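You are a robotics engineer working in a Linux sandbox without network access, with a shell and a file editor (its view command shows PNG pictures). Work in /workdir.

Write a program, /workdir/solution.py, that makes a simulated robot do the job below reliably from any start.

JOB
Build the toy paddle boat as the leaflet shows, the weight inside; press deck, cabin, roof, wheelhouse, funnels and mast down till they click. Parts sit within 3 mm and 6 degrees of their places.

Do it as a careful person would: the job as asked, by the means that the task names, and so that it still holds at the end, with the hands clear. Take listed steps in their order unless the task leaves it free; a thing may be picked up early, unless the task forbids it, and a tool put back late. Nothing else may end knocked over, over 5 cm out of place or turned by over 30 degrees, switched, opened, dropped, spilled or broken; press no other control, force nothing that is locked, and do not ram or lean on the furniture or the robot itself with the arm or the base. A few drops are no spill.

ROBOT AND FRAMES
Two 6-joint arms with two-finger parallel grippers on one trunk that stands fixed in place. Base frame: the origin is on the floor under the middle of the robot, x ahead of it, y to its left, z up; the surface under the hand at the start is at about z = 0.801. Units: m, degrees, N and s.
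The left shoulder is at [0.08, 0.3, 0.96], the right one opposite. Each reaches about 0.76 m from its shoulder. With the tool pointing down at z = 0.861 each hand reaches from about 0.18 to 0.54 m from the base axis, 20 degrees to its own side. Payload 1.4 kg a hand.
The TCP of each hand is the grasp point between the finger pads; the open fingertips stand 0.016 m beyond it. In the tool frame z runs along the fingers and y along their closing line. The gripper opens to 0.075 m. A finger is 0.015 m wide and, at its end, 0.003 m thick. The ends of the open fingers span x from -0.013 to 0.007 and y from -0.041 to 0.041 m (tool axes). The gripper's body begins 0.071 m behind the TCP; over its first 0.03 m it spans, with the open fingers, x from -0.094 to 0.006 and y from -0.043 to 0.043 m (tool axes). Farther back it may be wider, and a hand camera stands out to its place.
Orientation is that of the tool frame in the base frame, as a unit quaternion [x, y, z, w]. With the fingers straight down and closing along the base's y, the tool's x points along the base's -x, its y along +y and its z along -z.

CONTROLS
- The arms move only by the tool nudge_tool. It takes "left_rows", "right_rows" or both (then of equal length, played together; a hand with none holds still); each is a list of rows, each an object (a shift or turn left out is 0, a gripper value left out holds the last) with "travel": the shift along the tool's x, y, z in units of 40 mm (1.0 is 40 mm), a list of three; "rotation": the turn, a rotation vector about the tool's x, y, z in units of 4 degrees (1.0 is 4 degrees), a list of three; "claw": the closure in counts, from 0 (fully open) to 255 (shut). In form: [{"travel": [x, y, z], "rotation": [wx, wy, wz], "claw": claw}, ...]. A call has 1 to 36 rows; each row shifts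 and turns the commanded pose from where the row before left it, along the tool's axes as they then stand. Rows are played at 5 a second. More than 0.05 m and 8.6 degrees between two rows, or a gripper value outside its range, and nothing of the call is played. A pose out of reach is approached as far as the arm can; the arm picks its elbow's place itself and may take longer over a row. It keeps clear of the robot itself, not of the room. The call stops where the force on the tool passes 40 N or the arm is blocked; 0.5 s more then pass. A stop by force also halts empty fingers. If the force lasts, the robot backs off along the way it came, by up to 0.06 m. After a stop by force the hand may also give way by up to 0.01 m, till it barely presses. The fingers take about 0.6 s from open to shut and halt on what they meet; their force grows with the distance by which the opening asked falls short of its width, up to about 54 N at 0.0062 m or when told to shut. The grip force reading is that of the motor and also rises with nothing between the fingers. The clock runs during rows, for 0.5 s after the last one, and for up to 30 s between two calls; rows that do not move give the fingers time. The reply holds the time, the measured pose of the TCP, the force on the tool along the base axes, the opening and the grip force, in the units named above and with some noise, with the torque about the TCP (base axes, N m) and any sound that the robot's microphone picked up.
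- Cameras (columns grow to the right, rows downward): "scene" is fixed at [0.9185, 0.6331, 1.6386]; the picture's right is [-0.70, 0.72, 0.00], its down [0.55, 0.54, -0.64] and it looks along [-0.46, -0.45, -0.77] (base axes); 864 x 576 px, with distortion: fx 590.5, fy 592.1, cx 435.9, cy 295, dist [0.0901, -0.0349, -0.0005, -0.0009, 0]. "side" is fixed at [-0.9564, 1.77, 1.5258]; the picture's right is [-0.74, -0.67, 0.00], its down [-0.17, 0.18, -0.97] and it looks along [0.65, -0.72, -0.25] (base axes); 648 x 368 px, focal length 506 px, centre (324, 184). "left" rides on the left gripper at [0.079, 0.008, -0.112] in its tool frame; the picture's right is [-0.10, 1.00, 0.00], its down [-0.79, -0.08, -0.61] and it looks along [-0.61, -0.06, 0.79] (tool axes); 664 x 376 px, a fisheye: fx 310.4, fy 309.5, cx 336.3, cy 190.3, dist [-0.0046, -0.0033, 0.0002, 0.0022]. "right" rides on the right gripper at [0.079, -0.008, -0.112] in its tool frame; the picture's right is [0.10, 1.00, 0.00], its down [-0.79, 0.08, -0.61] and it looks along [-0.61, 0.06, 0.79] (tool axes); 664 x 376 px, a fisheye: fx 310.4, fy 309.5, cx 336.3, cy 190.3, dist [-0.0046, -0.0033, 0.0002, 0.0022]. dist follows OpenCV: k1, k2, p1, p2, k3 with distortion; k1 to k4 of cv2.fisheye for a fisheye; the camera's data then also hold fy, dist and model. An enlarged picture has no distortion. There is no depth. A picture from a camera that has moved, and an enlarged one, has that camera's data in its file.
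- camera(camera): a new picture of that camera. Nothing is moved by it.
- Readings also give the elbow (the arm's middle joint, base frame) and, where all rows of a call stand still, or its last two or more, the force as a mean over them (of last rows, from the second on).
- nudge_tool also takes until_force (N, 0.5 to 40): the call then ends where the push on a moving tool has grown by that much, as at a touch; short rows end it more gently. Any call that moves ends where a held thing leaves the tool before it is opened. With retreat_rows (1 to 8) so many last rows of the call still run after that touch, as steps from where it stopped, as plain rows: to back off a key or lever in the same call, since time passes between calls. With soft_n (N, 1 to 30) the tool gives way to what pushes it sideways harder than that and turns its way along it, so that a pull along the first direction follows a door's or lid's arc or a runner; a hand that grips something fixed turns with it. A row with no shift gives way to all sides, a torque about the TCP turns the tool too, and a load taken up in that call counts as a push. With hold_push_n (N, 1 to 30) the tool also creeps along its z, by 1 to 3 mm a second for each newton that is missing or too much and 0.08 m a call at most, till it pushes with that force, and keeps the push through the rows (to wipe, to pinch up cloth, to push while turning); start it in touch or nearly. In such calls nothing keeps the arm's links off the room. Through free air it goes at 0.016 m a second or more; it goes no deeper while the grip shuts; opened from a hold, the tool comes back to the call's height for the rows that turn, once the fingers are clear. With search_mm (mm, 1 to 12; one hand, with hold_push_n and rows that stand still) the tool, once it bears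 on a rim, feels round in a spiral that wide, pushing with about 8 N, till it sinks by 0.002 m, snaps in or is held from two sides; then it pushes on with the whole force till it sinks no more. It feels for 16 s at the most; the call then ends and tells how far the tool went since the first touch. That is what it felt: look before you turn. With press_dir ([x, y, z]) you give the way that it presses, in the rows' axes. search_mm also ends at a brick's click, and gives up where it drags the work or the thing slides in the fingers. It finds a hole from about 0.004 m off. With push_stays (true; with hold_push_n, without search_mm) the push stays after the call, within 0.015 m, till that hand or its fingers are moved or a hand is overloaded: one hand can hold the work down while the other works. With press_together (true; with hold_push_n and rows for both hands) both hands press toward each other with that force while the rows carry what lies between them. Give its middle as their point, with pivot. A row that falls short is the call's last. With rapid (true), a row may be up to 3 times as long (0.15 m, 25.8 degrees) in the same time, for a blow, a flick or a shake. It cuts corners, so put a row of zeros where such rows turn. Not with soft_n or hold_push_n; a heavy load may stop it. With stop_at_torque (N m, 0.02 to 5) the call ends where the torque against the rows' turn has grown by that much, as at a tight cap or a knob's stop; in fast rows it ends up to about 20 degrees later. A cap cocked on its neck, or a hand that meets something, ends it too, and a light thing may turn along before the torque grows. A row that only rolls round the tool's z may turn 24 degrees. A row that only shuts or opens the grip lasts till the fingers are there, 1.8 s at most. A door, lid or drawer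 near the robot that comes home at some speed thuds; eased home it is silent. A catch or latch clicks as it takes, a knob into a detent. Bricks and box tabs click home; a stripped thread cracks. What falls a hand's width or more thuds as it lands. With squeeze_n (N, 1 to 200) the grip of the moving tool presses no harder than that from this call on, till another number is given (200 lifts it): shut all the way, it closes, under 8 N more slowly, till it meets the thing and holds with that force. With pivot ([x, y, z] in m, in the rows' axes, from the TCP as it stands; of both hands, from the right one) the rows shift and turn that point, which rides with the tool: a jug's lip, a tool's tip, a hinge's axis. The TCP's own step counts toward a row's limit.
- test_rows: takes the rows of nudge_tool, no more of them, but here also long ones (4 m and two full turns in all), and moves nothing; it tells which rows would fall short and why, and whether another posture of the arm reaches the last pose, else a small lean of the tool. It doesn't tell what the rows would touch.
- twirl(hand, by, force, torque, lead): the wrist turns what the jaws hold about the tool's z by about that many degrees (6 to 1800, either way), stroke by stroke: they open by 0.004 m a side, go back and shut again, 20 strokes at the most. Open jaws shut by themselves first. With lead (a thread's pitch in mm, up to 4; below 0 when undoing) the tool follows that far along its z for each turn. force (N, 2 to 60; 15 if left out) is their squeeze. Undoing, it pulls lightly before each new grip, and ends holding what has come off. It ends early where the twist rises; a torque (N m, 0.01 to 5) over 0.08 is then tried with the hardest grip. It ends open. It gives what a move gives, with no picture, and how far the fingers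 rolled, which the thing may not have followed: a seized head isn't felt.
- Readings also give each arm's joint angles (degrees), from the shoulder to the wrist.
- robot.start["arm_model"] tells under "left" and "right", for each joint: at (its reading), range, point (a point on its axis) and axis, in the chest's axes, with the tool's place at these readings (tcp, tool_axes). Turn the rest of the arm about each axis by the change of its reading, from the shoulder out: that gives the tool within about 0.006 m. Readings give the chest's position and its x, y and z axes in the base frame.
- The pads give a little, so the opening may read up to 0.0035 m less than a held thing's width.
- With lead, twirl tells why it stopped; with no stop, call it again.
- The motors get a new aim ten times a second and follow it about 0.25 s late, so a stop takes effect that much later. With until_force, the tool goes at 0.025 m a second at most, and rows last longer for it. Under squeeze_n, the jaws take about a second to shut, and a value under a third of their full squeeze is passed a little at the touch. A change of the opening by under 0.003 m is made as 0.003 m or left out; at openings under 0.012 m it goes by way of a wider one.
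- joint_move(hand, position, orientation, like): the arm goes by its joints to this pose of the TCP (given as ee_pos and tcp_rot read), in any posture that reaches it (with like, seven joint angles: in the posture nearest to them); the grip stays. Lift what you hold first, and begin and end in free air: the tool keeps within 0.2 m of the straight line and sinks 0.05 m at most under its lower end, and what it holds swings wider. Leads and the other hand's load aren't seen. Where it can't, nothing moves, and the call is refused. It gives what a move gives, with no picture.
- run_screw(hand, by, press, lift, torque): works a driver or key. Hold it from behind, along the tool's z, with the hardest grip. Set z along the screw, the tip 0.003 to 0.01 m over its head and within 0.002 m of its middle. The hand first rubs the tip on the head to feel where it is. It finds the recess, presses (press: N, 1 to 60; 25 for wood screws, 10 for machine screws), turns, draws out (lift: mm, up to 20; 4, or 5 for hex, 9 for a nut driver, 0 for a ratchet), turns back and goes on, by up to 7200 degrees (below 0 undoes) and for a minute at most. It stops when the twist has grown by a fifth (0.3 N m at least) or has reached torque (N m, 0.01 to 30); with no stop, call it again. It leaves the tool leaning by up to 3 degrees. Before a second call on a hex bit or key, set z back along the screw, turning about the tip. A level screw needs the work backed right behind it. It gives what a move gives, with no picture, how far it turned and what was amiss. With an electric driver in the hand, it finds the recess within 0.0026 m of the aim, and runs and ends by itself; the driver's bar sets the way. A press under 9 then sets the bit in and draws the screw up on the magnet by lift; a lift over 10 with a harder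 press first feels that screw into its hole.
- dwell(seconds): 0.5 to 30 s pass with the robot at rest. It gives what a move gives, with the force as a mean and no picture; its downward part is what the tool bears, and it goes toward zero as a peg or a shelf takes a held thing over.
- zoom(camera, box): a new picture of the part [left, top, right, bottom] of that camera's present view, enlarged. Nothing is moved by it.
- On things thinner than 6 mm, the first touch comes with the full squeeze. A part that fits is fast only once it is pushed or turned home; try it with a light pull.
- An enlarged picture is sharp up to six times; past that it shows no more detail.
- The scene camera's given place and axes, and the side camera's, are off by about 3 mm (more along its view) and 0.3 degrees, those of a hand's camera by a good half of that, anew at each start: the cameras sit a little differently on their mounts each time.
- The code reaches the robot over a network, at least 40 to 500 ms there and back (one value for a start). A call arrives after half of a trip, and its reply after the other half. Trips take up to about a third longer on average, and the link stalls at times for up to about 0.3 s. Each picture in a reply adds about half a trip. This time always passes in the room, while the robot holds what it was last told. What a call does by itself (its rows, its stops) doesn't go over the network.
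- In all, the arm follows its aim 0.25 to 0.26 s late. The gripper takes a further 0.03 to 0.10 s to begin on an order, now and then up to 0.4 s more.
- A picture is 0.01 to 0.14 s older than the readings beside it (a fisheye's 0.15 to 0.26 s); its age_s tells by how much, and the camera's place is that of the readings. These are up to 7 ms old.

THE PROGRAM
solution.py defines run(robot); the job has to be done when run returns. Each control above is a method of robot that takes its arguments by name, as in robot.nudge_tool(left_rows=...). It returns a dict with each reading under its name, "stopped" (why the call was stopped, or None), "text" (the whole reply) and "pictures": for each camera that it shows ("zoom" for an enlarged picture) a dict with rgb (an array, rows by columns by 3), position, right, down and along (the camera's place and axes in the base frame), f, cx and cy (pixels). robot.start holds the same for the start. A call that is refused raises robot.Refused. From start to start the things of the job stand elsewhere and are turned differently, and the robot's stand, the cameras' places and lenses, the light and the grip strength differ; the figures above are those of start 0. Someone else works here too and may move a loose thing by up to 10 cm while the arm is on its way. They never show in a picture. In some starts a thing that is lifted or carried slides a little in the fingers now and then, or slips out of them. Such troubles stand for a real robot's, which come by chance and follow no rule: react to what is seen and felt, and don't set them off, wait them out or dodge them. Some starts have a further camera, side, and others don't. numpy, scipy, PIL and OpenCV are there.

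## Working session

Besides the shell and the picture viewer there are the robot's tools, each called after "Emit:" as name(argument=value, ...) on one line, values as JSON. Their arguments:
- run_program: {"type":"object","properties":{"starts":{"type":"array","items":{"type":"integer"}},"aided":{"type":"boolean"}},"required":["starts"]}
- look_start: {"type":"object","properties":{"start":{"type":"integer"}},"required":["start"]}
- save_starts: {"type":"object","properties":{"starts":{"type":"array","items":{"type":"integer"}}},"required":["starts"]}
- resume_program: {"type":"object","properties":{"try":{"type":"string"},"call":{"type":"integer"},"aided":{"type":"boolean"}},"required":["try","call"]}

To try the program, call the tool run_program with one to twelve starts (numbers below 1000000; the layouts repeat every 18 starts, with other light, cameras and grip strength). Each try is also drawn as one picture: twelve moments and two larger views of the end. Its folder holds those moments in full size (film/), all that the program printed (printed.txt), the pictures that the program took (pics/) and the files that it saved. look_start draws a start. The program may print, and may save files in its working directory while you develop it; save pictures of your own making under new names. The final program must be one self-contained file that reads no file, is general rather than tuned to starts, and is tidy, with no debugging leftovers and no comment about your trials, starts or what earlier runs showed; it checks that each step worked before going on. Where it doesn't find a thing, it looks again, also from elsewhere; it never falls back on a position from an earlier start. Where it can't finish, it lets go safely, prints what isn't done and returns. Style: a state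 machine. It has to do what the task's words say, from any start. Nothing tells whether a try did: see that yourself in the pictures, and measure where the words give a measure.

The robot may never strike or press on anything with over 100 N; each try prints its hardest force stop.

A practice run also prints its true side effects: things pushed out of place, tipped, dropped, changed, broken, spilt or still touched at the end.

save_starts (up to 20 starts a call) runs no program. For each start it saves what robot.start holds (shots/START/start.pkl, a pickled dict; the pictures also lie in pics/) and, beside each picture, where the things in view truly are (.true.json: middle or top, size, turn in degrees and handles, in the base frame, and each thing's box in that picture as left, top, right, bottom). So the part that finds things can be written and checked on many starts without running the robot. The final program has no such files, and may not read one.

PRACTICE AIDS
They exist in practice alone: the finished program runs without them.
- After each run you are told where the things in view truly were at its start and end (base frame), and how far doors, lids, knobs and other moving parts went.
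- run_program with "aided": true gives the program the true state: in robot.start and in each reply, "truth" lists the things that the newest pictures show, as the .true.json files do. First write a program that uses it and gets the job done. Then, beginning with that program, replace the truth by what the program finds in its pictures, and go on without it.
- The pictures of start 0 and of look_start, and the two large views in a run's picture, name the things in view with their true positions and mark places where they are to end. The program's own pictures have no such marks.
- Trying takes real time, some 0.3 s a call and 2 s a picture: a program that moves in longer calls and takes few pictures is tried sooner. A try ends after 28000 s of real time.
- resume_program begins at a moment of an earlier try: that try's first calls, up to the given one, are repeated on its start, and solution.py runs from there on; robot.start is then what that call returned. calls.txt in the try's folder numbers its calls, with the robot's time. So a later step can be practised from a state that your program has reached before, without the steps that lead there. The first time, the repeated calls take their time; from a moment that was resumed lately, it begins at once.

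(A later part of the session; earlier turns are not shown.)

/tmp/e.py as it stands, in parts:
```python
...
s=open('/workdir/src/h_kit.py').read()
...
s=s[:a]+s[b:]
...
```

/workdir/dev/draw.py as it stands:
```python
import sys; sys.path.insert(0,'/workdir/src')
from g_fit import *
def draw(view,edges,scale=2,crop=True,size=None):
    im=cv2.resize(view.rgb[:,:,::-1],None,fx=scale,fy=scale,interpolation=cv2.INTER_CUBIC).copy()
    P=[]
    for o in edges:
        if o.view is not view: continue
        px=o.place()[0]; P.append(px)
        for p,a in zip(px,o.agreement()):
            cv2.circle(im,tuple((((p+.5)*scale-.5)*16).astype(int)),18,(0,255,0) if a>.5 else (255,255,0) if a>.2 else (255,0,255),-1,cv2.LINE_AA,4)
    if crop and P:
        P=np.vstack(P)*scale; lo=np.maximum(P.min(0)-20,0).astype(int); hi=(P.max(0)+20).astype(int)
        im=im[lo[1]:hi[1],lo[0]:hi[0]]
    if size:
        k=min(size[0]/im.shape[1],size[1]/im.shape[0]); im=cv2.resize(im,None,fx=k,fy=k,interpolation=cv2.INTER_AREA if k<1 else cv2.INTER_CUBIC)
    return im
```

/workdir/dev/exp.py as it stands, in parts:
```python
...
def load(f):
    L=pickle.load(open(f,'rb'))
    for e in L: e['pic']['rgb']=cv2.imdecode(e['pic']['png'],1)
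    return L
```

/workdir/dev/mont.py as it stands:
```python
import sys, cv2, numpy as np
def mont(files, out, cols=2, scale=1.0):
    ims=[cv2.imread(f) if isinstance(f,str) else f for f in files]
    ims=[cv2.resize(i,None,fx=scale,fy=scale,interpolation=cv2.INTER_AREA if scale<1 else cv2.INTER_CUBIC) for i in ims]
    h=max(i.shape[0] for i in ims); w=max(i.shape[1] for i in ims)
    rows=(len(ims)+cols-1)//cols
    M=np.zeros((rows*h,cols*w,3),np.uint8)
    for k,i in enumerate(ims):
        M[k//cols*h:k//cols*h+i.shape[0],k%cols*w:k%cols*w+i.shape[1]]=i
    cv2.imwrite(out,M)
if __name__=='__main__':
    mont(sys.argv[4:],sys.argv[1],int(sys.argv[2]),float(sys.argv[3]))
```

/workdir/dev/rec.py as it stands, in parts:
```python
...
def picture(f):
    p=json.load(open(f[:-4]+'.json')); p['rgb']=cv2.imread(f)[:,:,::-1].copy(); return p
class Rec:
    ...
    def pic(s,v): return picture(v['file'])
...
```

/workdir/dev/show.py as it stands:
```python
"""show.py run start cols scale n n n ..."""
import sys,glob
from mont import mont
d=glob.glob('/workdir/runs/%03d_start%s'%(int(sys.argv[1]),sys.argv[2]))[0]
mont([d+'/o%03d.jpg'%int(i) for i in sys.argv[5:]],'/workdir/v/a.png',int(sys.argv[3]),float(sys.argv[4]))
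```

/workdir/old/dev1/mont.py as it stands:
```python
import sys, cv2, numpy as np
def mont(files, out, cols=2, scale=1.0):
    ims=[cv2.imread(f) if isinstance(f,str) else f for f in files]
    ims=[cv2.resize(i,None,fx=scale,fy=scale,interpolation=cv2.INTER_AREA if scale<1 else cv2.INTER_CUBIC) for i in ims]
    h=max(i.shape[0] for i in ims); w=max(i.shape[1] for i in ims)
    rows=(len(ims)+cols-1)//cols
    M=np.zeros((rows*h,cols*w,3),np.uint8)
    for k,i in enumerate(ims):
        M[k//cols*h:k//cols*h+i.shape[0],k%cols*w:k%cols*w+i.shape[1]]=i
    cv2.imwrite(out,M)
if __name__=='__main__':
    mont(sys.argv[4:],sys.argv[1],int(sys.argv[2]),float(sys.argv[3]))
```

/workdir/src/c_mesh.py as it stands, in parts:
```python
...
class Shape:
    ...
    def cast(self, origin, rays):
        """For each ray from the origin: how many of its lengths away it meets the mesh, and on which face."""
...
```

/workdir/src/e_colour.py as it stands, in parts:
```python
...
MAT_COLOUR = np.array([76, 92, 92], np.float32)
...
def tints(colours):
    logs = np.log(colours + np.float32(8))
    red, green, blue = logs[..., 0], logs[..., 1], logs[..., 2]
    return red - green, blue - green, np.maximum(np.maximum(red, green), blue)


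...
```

View /workdir/v/a.png

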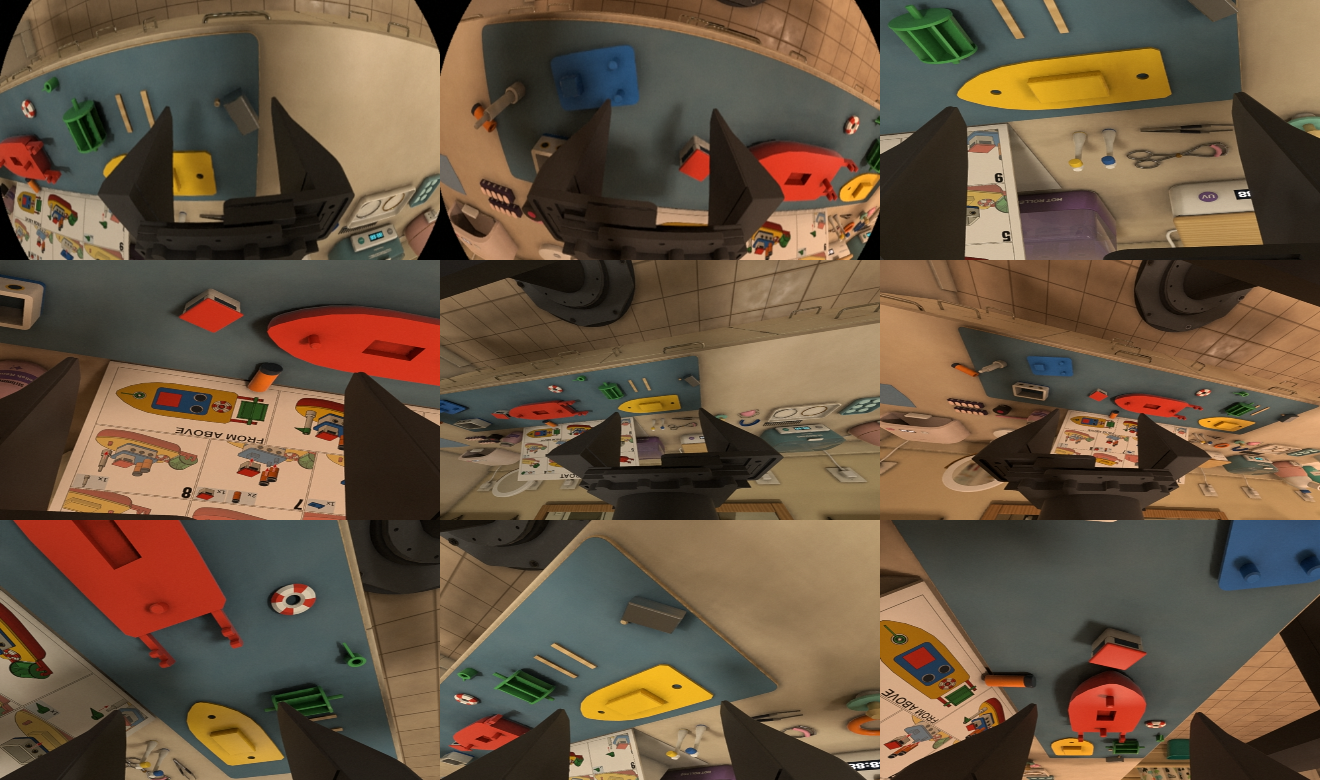

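```bash
cd /workdir/dev; cat > cast2.py <<'E'
from rec import *
rows=pickle.load(open('/tmp/cast.pkl','rb')); true={(r[0],r[1]):np.array(r[2:4]) for r in rows}
seen={}
for d in sorted(glob.glob('/workdir/runs/0*_start*')):
    st=int(d.split('start')[-1])
    if os.path.exists(d+'/looks.pkl'): seen[st]=d
def gains_for(mat):
    gain = MAT_COLOUR / np.median(mat, 0).astype(np.float32)
    return gain * np.clip(gain[1], 0.7, 1.4) / gain[1]
def bal(rgb,usual):
    colours = rgb[::6, ::6].reshape(-1, 3)
    red, blue, bright = tints(colours*usual)
    mat = colours[(red < -0.08) & (red > -0.33) & (abs(blue) < 0.16) & (bright > 3.6)]
    return gains_for(mat) if len(mat)>=150 else usual
def first(rgb):
    colours = cv2.blur(rgb,(5,5))[::6, ::6].reshape(-1, 3)
    red, blue, bright = tints(colours)
    warmth = np.where((red > -0.6) & (abs(blue) < 0.35) & (bright > 3.6), red, np.inf)
    return gains_for(colours[np.argsort(warmth)[:len(colours) // 16]])
E={}
for st,d in sorted(seen.items()):
    r=Rec(d); l=r.looks[2]
    for v in l['views']:
        a=v['arm']
        for nme,rgb in (('wide',r.pic(v)['rgb']),('start',picture(d+'/pics/000_%s.png'%a)['rgb']),('gauge',r.pic(r.looks[a=='right']['views'][0])['rgb'])):
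            for c in ((0,0),(.22,-.15),(-.22,.15),(.15,.15),(-.15,-.15)):
                g=np.exp([c[0],0,c[1]]); im=np.clip(rgb*g,0,255).astype(np.uint8)
                u=bal(im,first(im))*g
                got=np.array(tints(MAT_COLOUR/u*u[1])[:2])
                E.setdefault((nme,c),[]).append((abs(got-true[st,a]).max(),st,a))
for k,e in E.items():
    e.sort(); print(k,'%.3f'%np.median([x[0] for x in e]),['%.2f %d%s'%(x[0],x[1],x[2][0]) for x in e[-4:]])
E
timeout 550 python cast2.py; cat ../src/j_arm.py
```

```text
('wide', (0, 0)) 0.009 ['0.02 61l', '0.02 84l', '0.02 43l', '0.02 49l']
('wide', (0.22, -0.15)) 0.014 ['0.03 49l', '0.03 85l', '0.03 58l', '0.03 67l']
('wide', (-0.22, 0.15)) 0.014 ['0.03 61l', '0.03 43l', '0.03 22r', '0.03 72r']
('wide', (0.15, 0.15)) 0.013 ['0.03 31l', '0.03 61l', '0.03 31r', '0.03 79l']
('wide', (-0.15, -0.15)) 0.014 ['0.03 49l', '0.03 85l', '0.03 58l', '0.03 34r']
('start', (0, 0)) 0.009 ['0.02 2l', '0.02 74r', '0.02 81l', '0.45 83r']
('start', (0.22, -0.15)) 0.014 ['0.47 6r', '0.50 42r', '0.51 78r', '0.53 11r']
('start', (-0.22, 0.15)) 0.014 ['0.03 59r', '0.03 33r', '0.04 82r', '0.04 81l']
('start', (0.15, 0.15)) 0.013 ['0.03 61r', '0.03 72l', '0.03 81l', '0.03 54l']
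('start', (-0.15, -0.15)) 0.014 ['0.03 1l', '0.03 0l', '0.03 2l', '0.04 81l']
('gauge', (0, 0)) 0.008 ['0.31 20l', '0.31 2l', '0.31 56l', '0.31 74l']
('gauge', (0.22, -0.15)) 0.013 ['0.45 34r', '0.45 50r', '0.46 32r', '0.47 68r']
('gauge', (-0.22, 0.15)) 0.013 ['0.31 74l', '0.31 56l', '0.31 2l', '0.32 38l']
('gauge', (0.15, 0.15)) 0.012 ['0.19 74l', '0.22 2l', '0.31 20l', '0.32 38l']
('gauge', (-0.15, -0.15)) 0.013 ['0.30 20l', '0.31 56l', '0.32 2l', '0.32 38l']
from i_find import *  # build: drop


# ----------------------------------------------------------------------------
# An arm: its readings, and where its hand and camera truly are
# ----------------------------------------------------------------------------

OPEN = 0.075
FINGER_SHAPES, PALM_SHAPE, WRIST_SHAPE = {way: finger_shape(way) for way in (1, -1)}, palm_shape(), wrist_shape()
FOREARM_SHAPE = Shape(prism(circle(40, sides=8), 0, FOREARM / MM, OTHER), spacing=100)
JOINT_PLAY = np.radians([0.2, 0.2, 0.25, 0.4, 0.4, 0.25])

# Balls that enclose the hand: middle in tool axes and radius, in millimetres
HAND_BALLS = MM * np.array([(-5, 38, -5, 24), (-5, -38, -5, 24), (-20, 45, -50, 38), (-20, -45, -50, 38),
                            (-65, 40, -75, 42), (-65, -40, -75, 42), (-35, 0, -100, 50), (-44, 0, -165, 50),
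                            (35, 0, -127, 25), (82, 0, -125, 26)])
BALL_RADII = np.r_[HAND_BALLS[:, 3], np.full(9, 0.052)]


class Arm:
    """Its joints read q, are meant to reach target and are commanded to aim; trim is the tool's lead between these."""

    def __init__(self, name, belief, start):
        self.name, self.belief = name, belief
        self.base, self.hand = Frame(pose(position=arm_base(name))), Frame(np.eye(4), shape=PALM_SHAPE)
        self.fingers = [Frame(np.eye(4), self.hand, shape) for shape in FINGER_SHAPES.values()]
        self.offsets, self.play, self.stretch_error = Errors(), Errors(), Errors()
        self.read(start)
        self.lens = start["pictures"][name]
        self.mount = inverse(forward(name, self.q)[0]) @ camera_pose(self.lens)
        self.camera = Frame(self.mount, self.hand)
        self.last_seen, self.held = self.q, None
        self.halt()
        belief.reset(self.base, spread([12, 5, 5], [0.5, 0.7, 0.5]))
        belief.reset(self.offsets, np.radians([0.5, 1, 1.2, 3, 2, 2.5]))
        belief.reset(self.play, JOINT_PLAY)
        belief.reset(self.stretch_error, spread([8, 1.5, 1.5], 0.01))
        belief.reset(self.camera, spread(2, 0.2))
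        self.predict()

    def halt(self):
        """Note that the arm's command stands where the arm does."""
        self.aim = self.target = self.q
        self.sent, self.trim = forward(self.name, self.q)[0], np.zeros(6)

    def read(self, reply):
        def reading(key):
            return np.array(reply[f"{self.name}_{key}"])

        self.q = solve_joints(self.name, pose(Rotation.from_quat(reading("tcp_rot")).as_matrix(), reading("ee_pos")))[0]
        self.width = float(reading("width"))
        self.force = reading("force")  # dev
        self.hand.local = self.tool(self.q)
        for way, finger in zip(FINGER_SHAPES, self.fingers):
            finger.local = pose(position=way * Y * self.width / 2)

    def read_picture(self, picture):
        self.q = solve_joints(self.name, camera_pose(picture) @ inverse(self.mount))[0]
        self.hand.local = self.tool(self.q)

    def predict(self):
        """Tell the belief how sure the hand's pose is after the moves since the last picture."""
        moved_by = abs(self.q - self.last_seen).max()
        kept = math.exp(-moved_by / (30 * DEG)) * (0.9 if moved_by > 0.2 * DEG else 0.98)
        self.play.local, self.last_seen = kept * self.play.local, self.q
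        self.hand.local = self.tool(self.q)
        by_joints, by_base = jacobian(self.name, self.q), np.eye(6)
        by_base[:3, 3:] = -skew(self.hand.local[:3, 3] - self.base.local[:3, 3])
        play = JOINT_PLAY * max(1, length(self.stretch_error.local) / 0.012)
        self.belief.reset(self.play, play * math.sqrt(1 - kept**2), {self.play: kept * np.eye(6)})
        sources = {self.offsets: by_joints, self.play: by_joints, self.base: by_base,
                   self.stretch_error: stretch(self.q) * np.eye(6)}
        self.belief.reset(self.hand, spread(0.15, 0.06), sources)

    def unsettle(self):
        self.belief.loosen(self.base, spread([8, 5, 3], 0.3))
        self.belief.loosen(self.stretch_error, spread([10, 0, 0], 0))
        self.belief.loosen(self.play, 2 * JOINT_PLAY)
        self.predict()

    @property
    def to_world(self):
        return self.base.local @ pose(position=-arm_base(self.name))

    @property
    def errors(self):
        return self.offsets.local + self.play.local

    def drift(self, q):
        return stretch(q) * self.stretch_error.local[:3]

    def tool(self, q):
        """Where the tool truly is at these joint readings."""
        return self.to_world @ shifted(forward(self.name, q + self.errors)[0], self.drift(q))

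    def joints(self, tool):
        """The joint readings that bring the tool truly there, and their room to the limits."""
        tool, q = inverse(self.to_world) @ tool, self.q
        for _ in range(2 + int(length(self.stretch_error.local) / 0.01)):
            q, room = solve_joints(self.name, shifted(tool, -self.drift(q)), self.errors)
        return q, room

    def nearest_joints(self, tool):
        """Where the tool is out of reach as it stands, it leans outwards as far as it has to."""
        leans, outwards = np.arange(0, 45, 1.5) * DEG, tool[..., None, :3, 3] - self.base.local[:3, 3]
        turns = turn((unit(np.cross(outwards, Z)) * leans[:, None]).reshape(-1, 3)).reshape(*tool.shape[:-2], -1, 3, 3)
        q, room = self.joints(pose(turns @ tool[..., None, :3, :3], tool[..., None, :3, 3]))
        best = np.argmax(np.minimum(room, 0) - 0.05 * leans, -1)
        return np.clip(np.take_along_axis(q, best[..., None, None], -2)[..., 0, :], JOINT_LOW, JOINT_HIGH)

    def balls(self, q):
        """The middles of balls round the hand, the wrist's yaw motor, the forearm (four) and the upper arm (four)."""
        tool, points, axes = forward(self.name, q + self.errors)
        shoulder, elbow, wrist = points[..., 1:2, :], points[..., 2:3, :], points[..., 3:4, :]
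        along = np.arange(4)[:, None] / 4
        middles = [apply(tool, HAND_BALLS[:, :3]), (points + 0.06 * axes)[..., 4:5, :],
                   wrist + (elbow - wrist) * along, elbow + (shoulder - elbow) * along]
        return apply(self.to_world, np.concatenate(middles, -2) + self.drift(q)[..., None, :])

    def links(self, q):
        """The forearm and the wrist as bodies."""
        _, points, axes = forward(self.name, q + self.errors)
        elbow, wrist, centre = points[2:5] + self.drift(q)
        return [Frame(self.to_world @ pose(np.c_[np.cross(unit(run), axes[3]), -axes[3], unit(run)], at), shape=shape)
                for shape, at, run in ((FOREARM_SHAPE, elbow, wrist - elbow), (WRIST_SHAPE, wrist, centre - wrist))]

    def box_round(self, point, radius):
        """The part of the hand camera's fisheye picture that holds a ball."""
        local = apply(inverse(self.camera.pose), point)
        size = np.array(self.lens["rgb"].shape[1::-1])
        middle = unit(local[:2]) * angle_between(local, Z) * self.lens["f"] + (self.lens["cx"], self.lens["cy"])
        half = np.clip(math.atan2(radius, length(local)) * self.lens["f"], 56, 260) * np.array([1, 0.5])
        middle = np.clip(middle, half, size - half)
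        return [int(round(edge)) for edge in (*(middle - half), *(middle + half))]
```

```bash
cd /workdir; cat src/l_plan.py; dev/lg 27 84 | grep -v "move\|opening" | grep -n "ring" | head -20
```

```text
from k_world import *  # build: drop


# ----------------------------------------------------------------------------
# Planning: free room, routes, viewpoints and grips
# ----------------------------------------------------------------------------

TRUNK_FRONT, STAND_OFF = 0.135, 0.045
WIDENING = np.array([0.15, 0.15, 0.05])  # how fast a route has to gain free room on leaving its ends
HANDY, EASY_REACH = np.array([0.38, -0.03]), 0.5


def backed_off(tool, by=STAND_OFF):
    return shifted(tool, -by * tool[:3, 2])


def hand_corners(width):
    """The hand's outermost points in tool axes."""
    fingers = [shape.corners + way * Y * width / 2 + Z * MM for way, shape in FINGER_SHAPES.items()]
    return np.vstack([*fingers, PALM_SHAPE.corners])


def hand_skin(width):
    fingers = [shape.edge_points[::5] + way * Y * width / 2 for way, shape in FINGER_SHAPES.items()]
    return np.vstack([hand_corners(width), *fingers, PALM_SHAPE.edge_points])


class Room:
    """What is in an arm's way at the moment, but for some parts."""

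    def __init__(self, world, arm, *but):
        self.arm, self.backdrop, self.to_board = arm, world.backdrop.shape, inverse(world.board.pose)
        self.bodies = world.fixtures + [part for part in world.known if {arm.held, *but}.isdisjoint(part.lineage())]
        self.skins = [(body.centre, body.shape.radius, apply(body.pose, body.shape.skin)) for body in self.bodies]
        self.other_balls = world.other(arm).balls(world.other(arm).q)

    def points_near(self, middle, radius):
        near = [skin for centre, size, skin in self.skins if length(centre - middle) < radius + size + FAR]
        return np.vstack([np.zeros((0, 3)), *near])

    def hidden(self, tool, point, radius):
        """How much of a ball is screened from the hand's camera."""
        eye = (tool @ self.arm.camera.local)[:3, 3]
        return np.mean(cast(eye, point + radius * directions(10) - eye, self.bodies)[0] < 1)

    def height(self, points):
        """How far the lowest of the points is above the board or the counter."""
        points = apply(self.to_board, points)
        return (points[..., 2] - ground_height(points, 2 * MM)).min(-1)

    def hand_gap(self, tool, width):
        """How far the hand is from the parts and from what stands behind the board."""
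        points = apply(inverse(tool), self.points_near(apply(tool, (0, 0, -0.08)), 0.12))
        gaps = [shape.gap(points - way * Y * width / 2) for way, shape in FINGER_SHAPES.items()]
        behind = self.backdrop.gap(apply(self.to_board @ tool, hand_skin(width)))
        return min(*gaps, PALM_SHAPE.gap(points) - 2 * MM, behind)

    def arm_gap(self, q, with_other=True):
        """For each posture, how far the arm is from the trunk, from itself, from the counter and from the other arm."""
        balls, count = self.arm.balls(q), len(HAND_BALLS)

        def apart(these, radii, those, their_radii):
            distances = np.linalg.norm(these[..., :, None, :] - those[..., None, :, :], axis=-1)
            return (distances - radii[:, None] - their_radii).min((-1, -2))

        hand, radii = balls[..., :count, :], BALL_RADII[:count]
        gaps = [(hand[..., 0] - radii).min(-1) - TRUNK_FRONT, apart(hand, radii, balls[..., -4:, :], BALL_RADII[-4:]),
                self.height(balls[..., count:-4, :]) - 0.05]
        if with_other:
            gaps.append(apart(balls, BALL_RADII, self.other_balls, BALL_RADII))
        return np.min(gaps, 0)

    def body_gap(self, shape, where):
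        """How far a body is from the parts, from the board and from what stands behind it."""
        corners, near = apply(where, shape.corners), self.points_near(apply(where, shape.centre), shape.radius)
        behind = self.backdrop.gap(apply(self.to_board, corners))
        return min(shape.gap(apply(inverse(where), near)), self.height(corners), behind)

    def wrist_gap(self, q):
        return self.body_gap(WRIST_SHAPE, self.arm.links(q)[1].pose)

    def gap(self, q):
        """How far the arm, and what it holds, is from everything in one posture."""
        arm, tool = self.arm, self.arm.tool(q)
        gaps = [self.arm_gap(q), self.wrist_gap(q), self.hand_gap(tool, arm.width),
                self.height(apply(tool, hand_corners(arm.width)))]
        return min(*gaps, self.body_gap(arm.held.shape, tool @ arm.held.local) if arm.held else FAR)


def straight(start, goal, pitch=0.015):
    """Poses along the straight way, without the start."""
    step = difference(goal, start)
    count = 1 + int(max(length(step[:3]) / pitch, length(step[3:]) / (8.2 * DEG)))
    return nudged(start, step * np.arange(1, count + 1)[:, None] / count)


def route(room, goal):
    """The lowest free way to the goal's joints, and by how much it comes too close to something, if it does."""
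    arm = room.arm
    first, last = arm.tool(arm.q), arm.tool(goal)
    count = 2 + int(max(abs(goal - arm.q).max() / (7 * DEG), length(last[:3, 3] - first[:3, 3]) / 0.028))
    along = np.linspace(0, 1, count)[:, None]
    swing = arm.tool(arm.q + along * (goal - arm.q))
    line = pose(swing[:, :3, :3], first[:3, 3] + along * (last[:3, 3] - first[:3, 3]))
    bulge = shifted(line, X * 0.06 * np.sqrt(4 * along * (1 - along)))
    ends, best = [(first[:3, 3], room.gap(arm.q)), (last[:3, 3], room.gap(goal))], (None, math.inf)
    for rise, across in itertools.product((0, 0.03, 0.06, 0.09, 0.13, 0.18, 0.25), (line, swing, bulge)):
        across = across.copy()
        across[:, 2, 3] = np.maximum(across[:, 2, 3], min(first[2, 3], last[2, 3]) + rise)
        way = arm.nearest_joints(np.concatenate([straight(first, across[0]), across[1:], straight(across[-1], last)]))
        tools, shortfall = arm.tool(way), 0
        for k in RANDOM.permutation(len(way)):
            wanted = min(15 * MM, *[gap - 2 * MM + length(WIDENING * (tools[k, :3, 3] - end)) for end, gap in ends])
            shortfall = max(shortfall, wanted - room.gap(way[k]))
            if shortfall > best[1]:
                break
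        best = min(best, (way, shortfall), key=lambda choice: choice[1])
        if not shortfall:
            break
    return best


def viewpoints(room, point, distances, elevations):
    """Postures in which the hand's camera looks at the point past its fingers, and the camera's place in each."""
    arm, sight = room.arm, turn(-Y * 16 * DEG) @ Z
    choices = grid(np.arange(-135, 136, 15), elevations, (-25, 0, 25), distances)
    azimuth, elevation, roll, distance = choices.reshape(-1, 4).T
    rotations = (axis_turns(2, azimuth * DEG) @ axis_turns(1, (elevation - 74) * DEG) @ FINGERS_DOWN
                 @ turn(sight * roll[:, None] * DEG))
    eyes = point - distance[:, None] * (rotations @ sight)
    q, reach = arm.joints(pose(rotations, eyes - rotations @ arm.camera.local[:3, 3]))
    free = (reach > 3 * DEG) & (room.arm_gap(q) > 0.025)
    return q[free], eyes[free]


# The room that may be left between an open finger and its part, and how deep a plan may let a fingertip touch
LEEWAYS, GRAZE = np.array([8, 5.5, 3.5]) * MM, 1.2 * MM


@dataclass
class Grip:
    """The tool's pose in a part's frame, and the part's width between the pads."""
    tool: np.ndarray
    width: float
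    cost: float

    @property
    def openings(self):
        """With which the hand may come and go, from the widest."""
        return np.minimum(self.width + 2 * LEEWAYS, OPEN)

    def fits(self, width):
        return -4.5 * MM < width - self.width < 3 * MM


@cache
def grips_of(kind):
    """Every way of holding a part of this kind in which the hand touches it with the pads alone."""
    grips, tried = [], np.zeros((0, 4, 4))
    for hold, angle, way in itertools.product(kind.holds, range(0, 360, 15), (1, -1)):
        closing = way * hold.closing
        along = turn(hold.closing * angle * DEG) @ unit(np.cross(hold.closing, X if abs(closing[2]) > 0.5 else Z))
        middle = pose(np.c_[np.cross(closing, along), closing, along], np.array(hold.point) * MM)
        if (abs(tried - middle).max((1, 2)) < 1e-5).any():
            continue
        tried = np.concatenate([tried, kind.turns @ middle])
        for x, z, cost in hold.spots:
            grip = Grip(middle @ pose(position=(-x * MM, 0, -z * MM)), hold.width * MM, hold.cost + cost)
            skin = apply(inverse(grip.tool), kind.shape.skin)
            gaps = (shape.gap(skin - side * Y * width / 2) for side, shape in FINGER_SHAPES.items()
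                    for width in (grip.width + 4 * MM, grip.openings[0]))
            if PALM_SHAPE.gap(skin) > 6 * MM and all(gap > MM for gap in gaps):
                grips.append(grip)
    return grips


@dataclass
class Transfer:
    """One carry: the tool's pose in the part's frame, and the part's pose on the board or in the frame of its home."""
    arm: Arm
    part: Part
    grip: Grip
    grasp: np.ndarray
    onto: Frame
    place: np.ndarray
    opening_before: float
    opening_after: float
    cost: float

    @property
    def goal(self):
        return (self.part.home if self.onto is self.part.support else self.onto.pose) @ self.place


def free_places(world, part):
    """Poses in which the part can be put down on the board, with room round it and within easy reach."""
    pitch, corner = 4 * MM, np.array([-0.3, -0.6, 0])

    def cells(points):
        return tuple(np.moveaxis(np.clip((points - corner)[..., :2] / pitch, 0, (149, 299)).astype(int), -1, 0))

    room, kind = Room(world, world.arms[0], part), part.kind
    free = np.ones((150, 300), np.uint8)
    free[cells(apply(room.to_board, room.points_near(world.board.pose[:3, 3], 1)))] = 0
    free[cells(np.r_[BOARD_HALF * MM, 0])[0]:] = 0
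    free = cv2.distanceTransform(cv2.morphologyEx(free, cv2.MORPH_OPEN, None, iterations=2), cv2.DIST_L2, 3) * pitch
    spots, places = grid(np.arange(-0.075, 0.08, 0.005), np.arange(-0.39, 0.4, 0.01), [0]).reshape(-1, 3), []
    outline = part.shape.skin[::1 + len(part.shape.skin) // 150]
    remoteness = abs(apply(world.board.pose, spots)[:, 0] - HANDY[0])
    for rest in kind.rests[kind.rests[:, 2, 2] > -0.9][:2]:
        for yaw in [0] if kind.is_round and rest[2, 2] > 0.9 else range(0, 360, 30):
            poses = pose(turn(Z * yaw * DEG), spots) @ rest
            outlines = apply(poses, outline)
            gaps = free[cells(outlines)].min(1) * (ground_height(outlines) == 0).all(1)
            merit = np.where(gaps > 8 * MM, np.minimum(gaps, 0.035) - 0.25 * remoteness, -1)
            while merit.max() > -1:
                places.append(world.board.pose @ poses[merit.argmax()])
                merit[np.linalg.norm(spots - spots[merit.argmax()], axis=1) < 0.1] = -1
    return places


class GripPlanner:
    """Finds the cheapest chain of carries from where a part is to where it is wanted.

    A hold is (place, side, grip, turn of the part). Its clearances are checked only when a chain would use it.
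    """

    REGRIP = 4.0

    def __init__(self, world, part, shunned, ignored=None):
        self.world, self.part, self.shunned = world, part, shunned
        self.rooms, self.grips = [Room(world, arm, part, ignored) for arm in world.arms], grips_of(world.kind_of(part))
        holder = world.holder
        if holder:
            self.grips = self.grips + [Grip(inverse(part.local), holder.width + 0.5 * MM, 0)]
        self.tools = part.kind.turns @ np.array([grip.tool for grip in self.grips])[:, None]
        self.corners = np.array([apply(grip.tool, hand_corners(grip.openings[-1])) for grip in self.grips])
        self.places, self.costs, self.endings, self.openings, self.seat = [], [], [], {}, None
        self.add_place(part.pose)
        if holder:
            hold = world.arms.index(holder), len(self.grips) - 1, 0
            self.costs[0].fill(np.inf)
            self.costs[0][hold], self.openings[(0, *hold)] = 0, holder.width

    def add_place(self, place, ending=np.inf):
        """Note a pose that the part may have, how awkward each hold is there, and the cost of leaving it there."""
        uphill = place[2] @ self.part.kind.turns
        heights = (self.corners @ uphill[:, :3].T).min(1) + uphill[:, 3] - self.world.board.pose[2, 3]
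        above = heights > ground_height(apply(self.rooms[0].to_board, place[:3, 3]), -0.03) - GRAZE
        tools, costs = place @ self.tools[above], np.full((2, *above.shape), np.inf)
        lean = np.arccos(np.clip(-tools[:, 2, 2], -1, 1))
        for cost, arm in zip(costs, self.world.arms):
            if length(place[:3, 3] - arm_base(arm.name)) < 0.78:
                reach = arm.joints(tools)[1] / DEG
                cost[above] = np.where(reach > 1, 4 * np.maximum(1 - reach / 15, 0) ** 3 + 0.8 * lean**2, np.inf)
        self.places.append(place)
        self.costs.append(costs)
        self.endings.append(ending)

    def press_costs(self):
        """A wrist that is bent too far can't press the part home: then the part has to be taken anew on its seat."""
        tools = self.places[self.seat] @ self.tools
        leads = np.array([abs(wind_up(arm.name, arm.joints(tools)[0])).max(-1) for arm in self.world.arms])
        strain = leads * FIRM_PUSH / MOST_WIND_UP
        return np.where(strain < 1, 2 * strain**2, strain * (10 if self.part.presses else 3))

    def crowding(self, place, side, grip, turned):
        """The cost of a hold for how close the hand comes to other things, and the opening at which that is least."""
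        room, tool, grip = self.rooms[side], self.places[place] @ self.tools[grip, turned], self.grips[grip]
        above = shifted(tool, Z * (self.part.kind.depth + 12 * MM if place == self.seat else 5 * MM))
        q, reach = room.arm.joints(np.array([tool, above]))
        if (reach.min() < 0 or min(*room.arm_gap(q, False), room.wrist_gap(q[0])) < 8 * MM
                or room.hand_gap(tool, grip.width) < 0):
            return np.inf, OPEN
        best = -np.inf, OPEN
        for opening, leeway in zip(grip.openings, LEEWAYS):
            leeway = min(leeway, 3 * (room.height(apply(tool, hand_corners(opening))) + GRAZE))
            if leeway > max(best[0], 0):
                gaps = [room.hand_gap(backed_off(tool, back), opening) for back in (0, 0.04)]
                best = max(best, (min(leeway, *gaps), opening))
        failures = sum(length(difference(tool, other) / spread(12, 12)) < 1 for other in self.shunned)
        middle, (leeway, opening) = apply(self.places[place], self.part.shape.centre), best
        blind = place != self.seat and room.hidden(backed_off(tool, 0.02), middle, 0.01)
        tight = np.inf if leeway < -GRAZE else max(1 - leeway / (7 * MM), 0) ** 2.5
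        return 4 * tight + 1.5 * failures + 2 * blind, opening

    def cheapest_chain(self, links):
        """Its cost and its holds, two a carry. The links are the costs at the best turn, by place, side and grip."""
        links, fixed = links.reshape(len(links), -1), np.tile([grip.cost + self.REGRIP for grip in self.grips], 2)
        total, came_from = np.r_[0, np.full(len(links) - 1, np.inf)], {}
        for _ in range(min(4, len(links) - 1)):
            taken = total[:, None] + links
            left = taken.min(0) + fixed + links
            for place in np.flatnonzero(left.min(1) < total):
                total[place], hold = left[place].min(), left[place].argmin()
                came_from[place] = taken[:, hold].argmin(), *divmod(hold, len(self.grips))
        chain, place = [], np.argmin(total + self.endings)
        while place in came_from:
            before, side, grip = came_from[place]
            chain = [(end, side, grip, self.costs[end][side, grip].argmin()) for end in (before, place)] + chain
            place = before
        return np.min(total + self.endings), chain

    def first_transfer(self):
        links = np.array([costs.min(2) for costs in self.costs])
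        while True:
            cost, chain = self.cheapest_chain(links)
            fresh = [hold for hold in chain if hold not in self.openings]
            if not fresh:
                break
            for place, side, grip, turned in fresh:
                extra, self.openings[place, side, grip, turned] = self.crowding(place, side, grip, turned)
                self.costs[place][side, grip, turned] += extra
                links[place, side, grip] = self.costs[place][side, grip].min()
        self.result = cost, chain  # build: drop
        if not chain:
            return None
        (_, side, grip, taken), (place, _, _, left) = chain[:2]
        turns, on_board = self.part.kind.turns, self.rooms[0].to_board @ self.places[place]
        onto, where = (self.part.support, np.eye(4)) if place == self.seat else (self.world.board, on_board)
        return Transfer(self.world.arms[side], self.part, self.grips[grip], self.tools[grip, taken], onto,
                        where @ turns[left] @ inverse(turns[taken]), *[self.openings[hold] for hold in chain[:2]], cost)

    def to_seat(self):
        """The first carry on the part's way to its seat, or None."""
        self.seat = len(self.places)
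        self.add_place(shifted(self.part.home, Z * self.part.kind.drop), 0)
        self.costs[self.seat] = 1.5 * self.costs[self.seat] + self.part.kind.clicks * self.press_costs()
        transfer = self.first_transfer()
        return transfer if transfer and transfer.cost < 2 * self.REGRIP + 1 else self.by_the_board(lambda place: np.inf)

    def by_the_board(self, ending):
        """The first carry if the part may be put down on the board; ending gives the cost of leaving it at a place."""
        for place in free_places(self.world, self.part):
            self.add_place(place, ending(place[:3, 3]))
        return self.first_transfer()


def reach_to(point):
    return min(length((point - arm_base(name))[:2]) for name in SIDE)


def next_transfer(world, part, shunned):
    """The next carry towards seating a part: of the part, of a boat that is too far off, or of what is in the way."""
    hull, held = world.hull, world.holder and world.holder.held
    far = reach_to(hull.pose[:3, 3])

    def nearer(place):
        return 30 * length(place[:2] - HANDY) if held or reach_to(place) < far - 0.03 else np.inf

    def aside(place):
        return 40 * sum(max(0.15 - length(place - body.centre), 0) for body in (part, hull))

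    if held is hull or not held and far > EASY_REACH and len(shunned) < 5 and grips_of(world.kind_of(hull)):
        transfer = GripPlanner(world, hull, shunned).by_the_board(nearer)
        if transfer or held:
            return transfer
    transfer = GripPlanner(world, part, shunned).to_seat() if held in (None, part) else None
    if held:
        return transfer or GripPlanner(world, held, shunned).by_the_board(aside)
    cost = transfer.cost if transfer else np.inf
    for other in world.parts[1:] if cost > 4 * GripPlanner.REGRIP else []:
        near = min(length(other.centre - point) for point in (part.centre, part.home[:3, 3])) < 0.13
        if near and other.parent is world.board and other is not part:
            without = GripPlanner(world, part, shunned, other).to_seat()
            if without and without.cost + 1.5 * GripPlanner.REGRIP < cost:
                return GripPlanner(world, other, shunned).by_the_board(aside) or transfer
    return transfer
45: 203 c111 p37 PLAN ring left cost 5.7 width 29 to hull [15.3 15 ] [40 36.]
46: 203 c111 p37 FETCH ring
48: 219 c121 p39 BRING ring
49: 223 c123 p39 LINE_UP ring
51: 223 c125 p39 amiss [('hull', (0.05)), ('ring', (0.23))]
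52: 223 c125 p39 amiss [('hull', (0.06)), ('ring', (0.23))]
53: 223 c125 p41 apart ring 0.23 0.23 20
56: 223 c125 p41 RECOVER ring
57: 227 c127 p41 SEARCH ring
63: 238 c133 p43 amiss [('ring', (0.35))]
73: 248 c137 p46 SEARCH ring
87: 272 c147 p51 SEARCH ring
101: 301 c157 p56 SEARCH ring
115: 323 c167 p61 SEARCH ring
129: 352 c177 p66 SEARCH ring
143: 378 c187 p71 SEARCH ring
157: 407 c197 p76 SEARCH ring
171: 434 c207 p81 SEARCH ring
185: 458 c217 p86 SEARCH ring
199: 482 c227 p91 SEARCH ring
```

```bash
cd /workdir; dev/lg 27 84 | grep -v "move\|opening" | sed -n 1,50p | cut -c1-170; cd dev; timeout 100 python show.py 27 84 3 0.62 36 37 38 39 40 41
```

```text
 66 c24 p12 PLAN weight right cost 4.6 width 20 to hull [0.8 1.2] [36 36.]
 66 c24 p12 FETCH weight
 77 c28 p12 amiss [('hull', (0.04))]
 77 c28 p12 amiss [('hull', (0.04))]
 77 c28 p13 apart weight 0.64 0.56 1
 81 c31 p14 apart weight 0.66 0.59 1
 84 c33 p14 grasp miss [-0.1 -0.6 0.1 -0.2 -0.1 0.1]
 87 c35 p14 BRING weight
 87 c35 p14 SETBACK the boat is not where it was
 87 c35 p14 RECOVER weight
 90 c37 p14 SEARCH weight
 90 c37 p14 NO VIEWPOINT left 0
 95 c39 p15 spot hull ('0.65', ([59.4, -7.8, 3.5]), ([ 0., -0., 1.]))
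 95 c39 p15 PLAN weight right cost 8.8 width 20 to board [30.2 4.9] [19.5 36 ]
 95 c39 p15 SET_DOWN weight
 108 c47 p17 PLAN weight right cost 4.8 width 20 to hull [14.6 14.8] [36 31.]
 108 c47 p17 FETCH weight
 115 c49 p18 spot weight ('0.35', ([-44.7, 50.2, 9.9]), ([0., 1., 0.]))
 115 c49 p18 apart weight 0.53 0.46 1
 120 c52 p19 apart weight 0.58 0.47 1
 123 c54 p19 grasp miss [-0.9 1 -1.1 -0.2 -0.1 0 ]
 127 c56 p19 BRING weight
 137 c58 p19 LINE_UP weight
 137 c60 p21 apart weight 0.62 0.52 1
 137 c60 p21 in hand [-1.8 -0.6 -2.5 0.9 -0.6 0 ]
 144 c68 p25 SLIDE_ON weight
 144 c68 p25 above [-0.9 -0.3 0.8 -0.1 0.3 0.3]
 148 c70 p25 down [-0.2 -0.1 4.9 -0 -0.2 0.2]
 151 c74 p27 CHECKED weight False 0.81 [-0.2 -0.6 0.1 -0.1 0.2 0.2] ('true', [([ 12., -0., 7., -180., 0.])])
 151 c74 p27 PLAN deck left cost 5.8 width 36 to hull [29.6 30 ] [51.8 51.8]
 151 c74 p27 FETCH deck
 165 c82 p29 grasp miss [ 0.3 -0.8 -0.2 0.3 0.1 0.1]
 168 c84 p29 BRING deck
 181 c87 p29 LINE_UP deck
 181 c89 p31 in hand [ 0.7 -0 -0.4 -0.1 0.3 0.2]
 188 c97 p35 SLIDE_ON deck
 188 c97 p35 above [-1 -0.1 -0.8 -0.1 -0 0 ]
 193 c100 p35 down [-1.1 0.1 3.8 -0.2 -0.2 0.1]
 193 c100 p35 PRESS deck
 195 c102 p35 pushed 9 [-1.3 0.8 6.2] [-1.4 1.6 -5 ] lead 3
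 196 c104 p35 pushed 15 [ 2.5 -2.4 16.2] [-2.1 1.7 -6.8] lead 5
 198 c106 p35 TEXT ['heard: snap'] None
 198 c106 p35 pushed 20 [ 0.3 0.4 18.5] [-3.3 2.5 -9.3] lead 7
 203 c111 p37 CHECKED deck True 0.84 [-0.3 -0.1 0.4 -0 -0.1 -0.2] ('true', [([21., -0., 18., 0., 0.])])
 203 c111 p37 PLAN ring left cost 5.7 width 29 to hull [15.3 15 ] [40 36.]
 203 c111 p37 FETCH ring
 216 c119 p39 grasp miss [-0.3 1 0.4 -0 -0.2 0.2]
 219 c121 p39 BRING ring
 223 c123 p39 LINE_UP ring
 223 c125 p39 amiss ['right']
```

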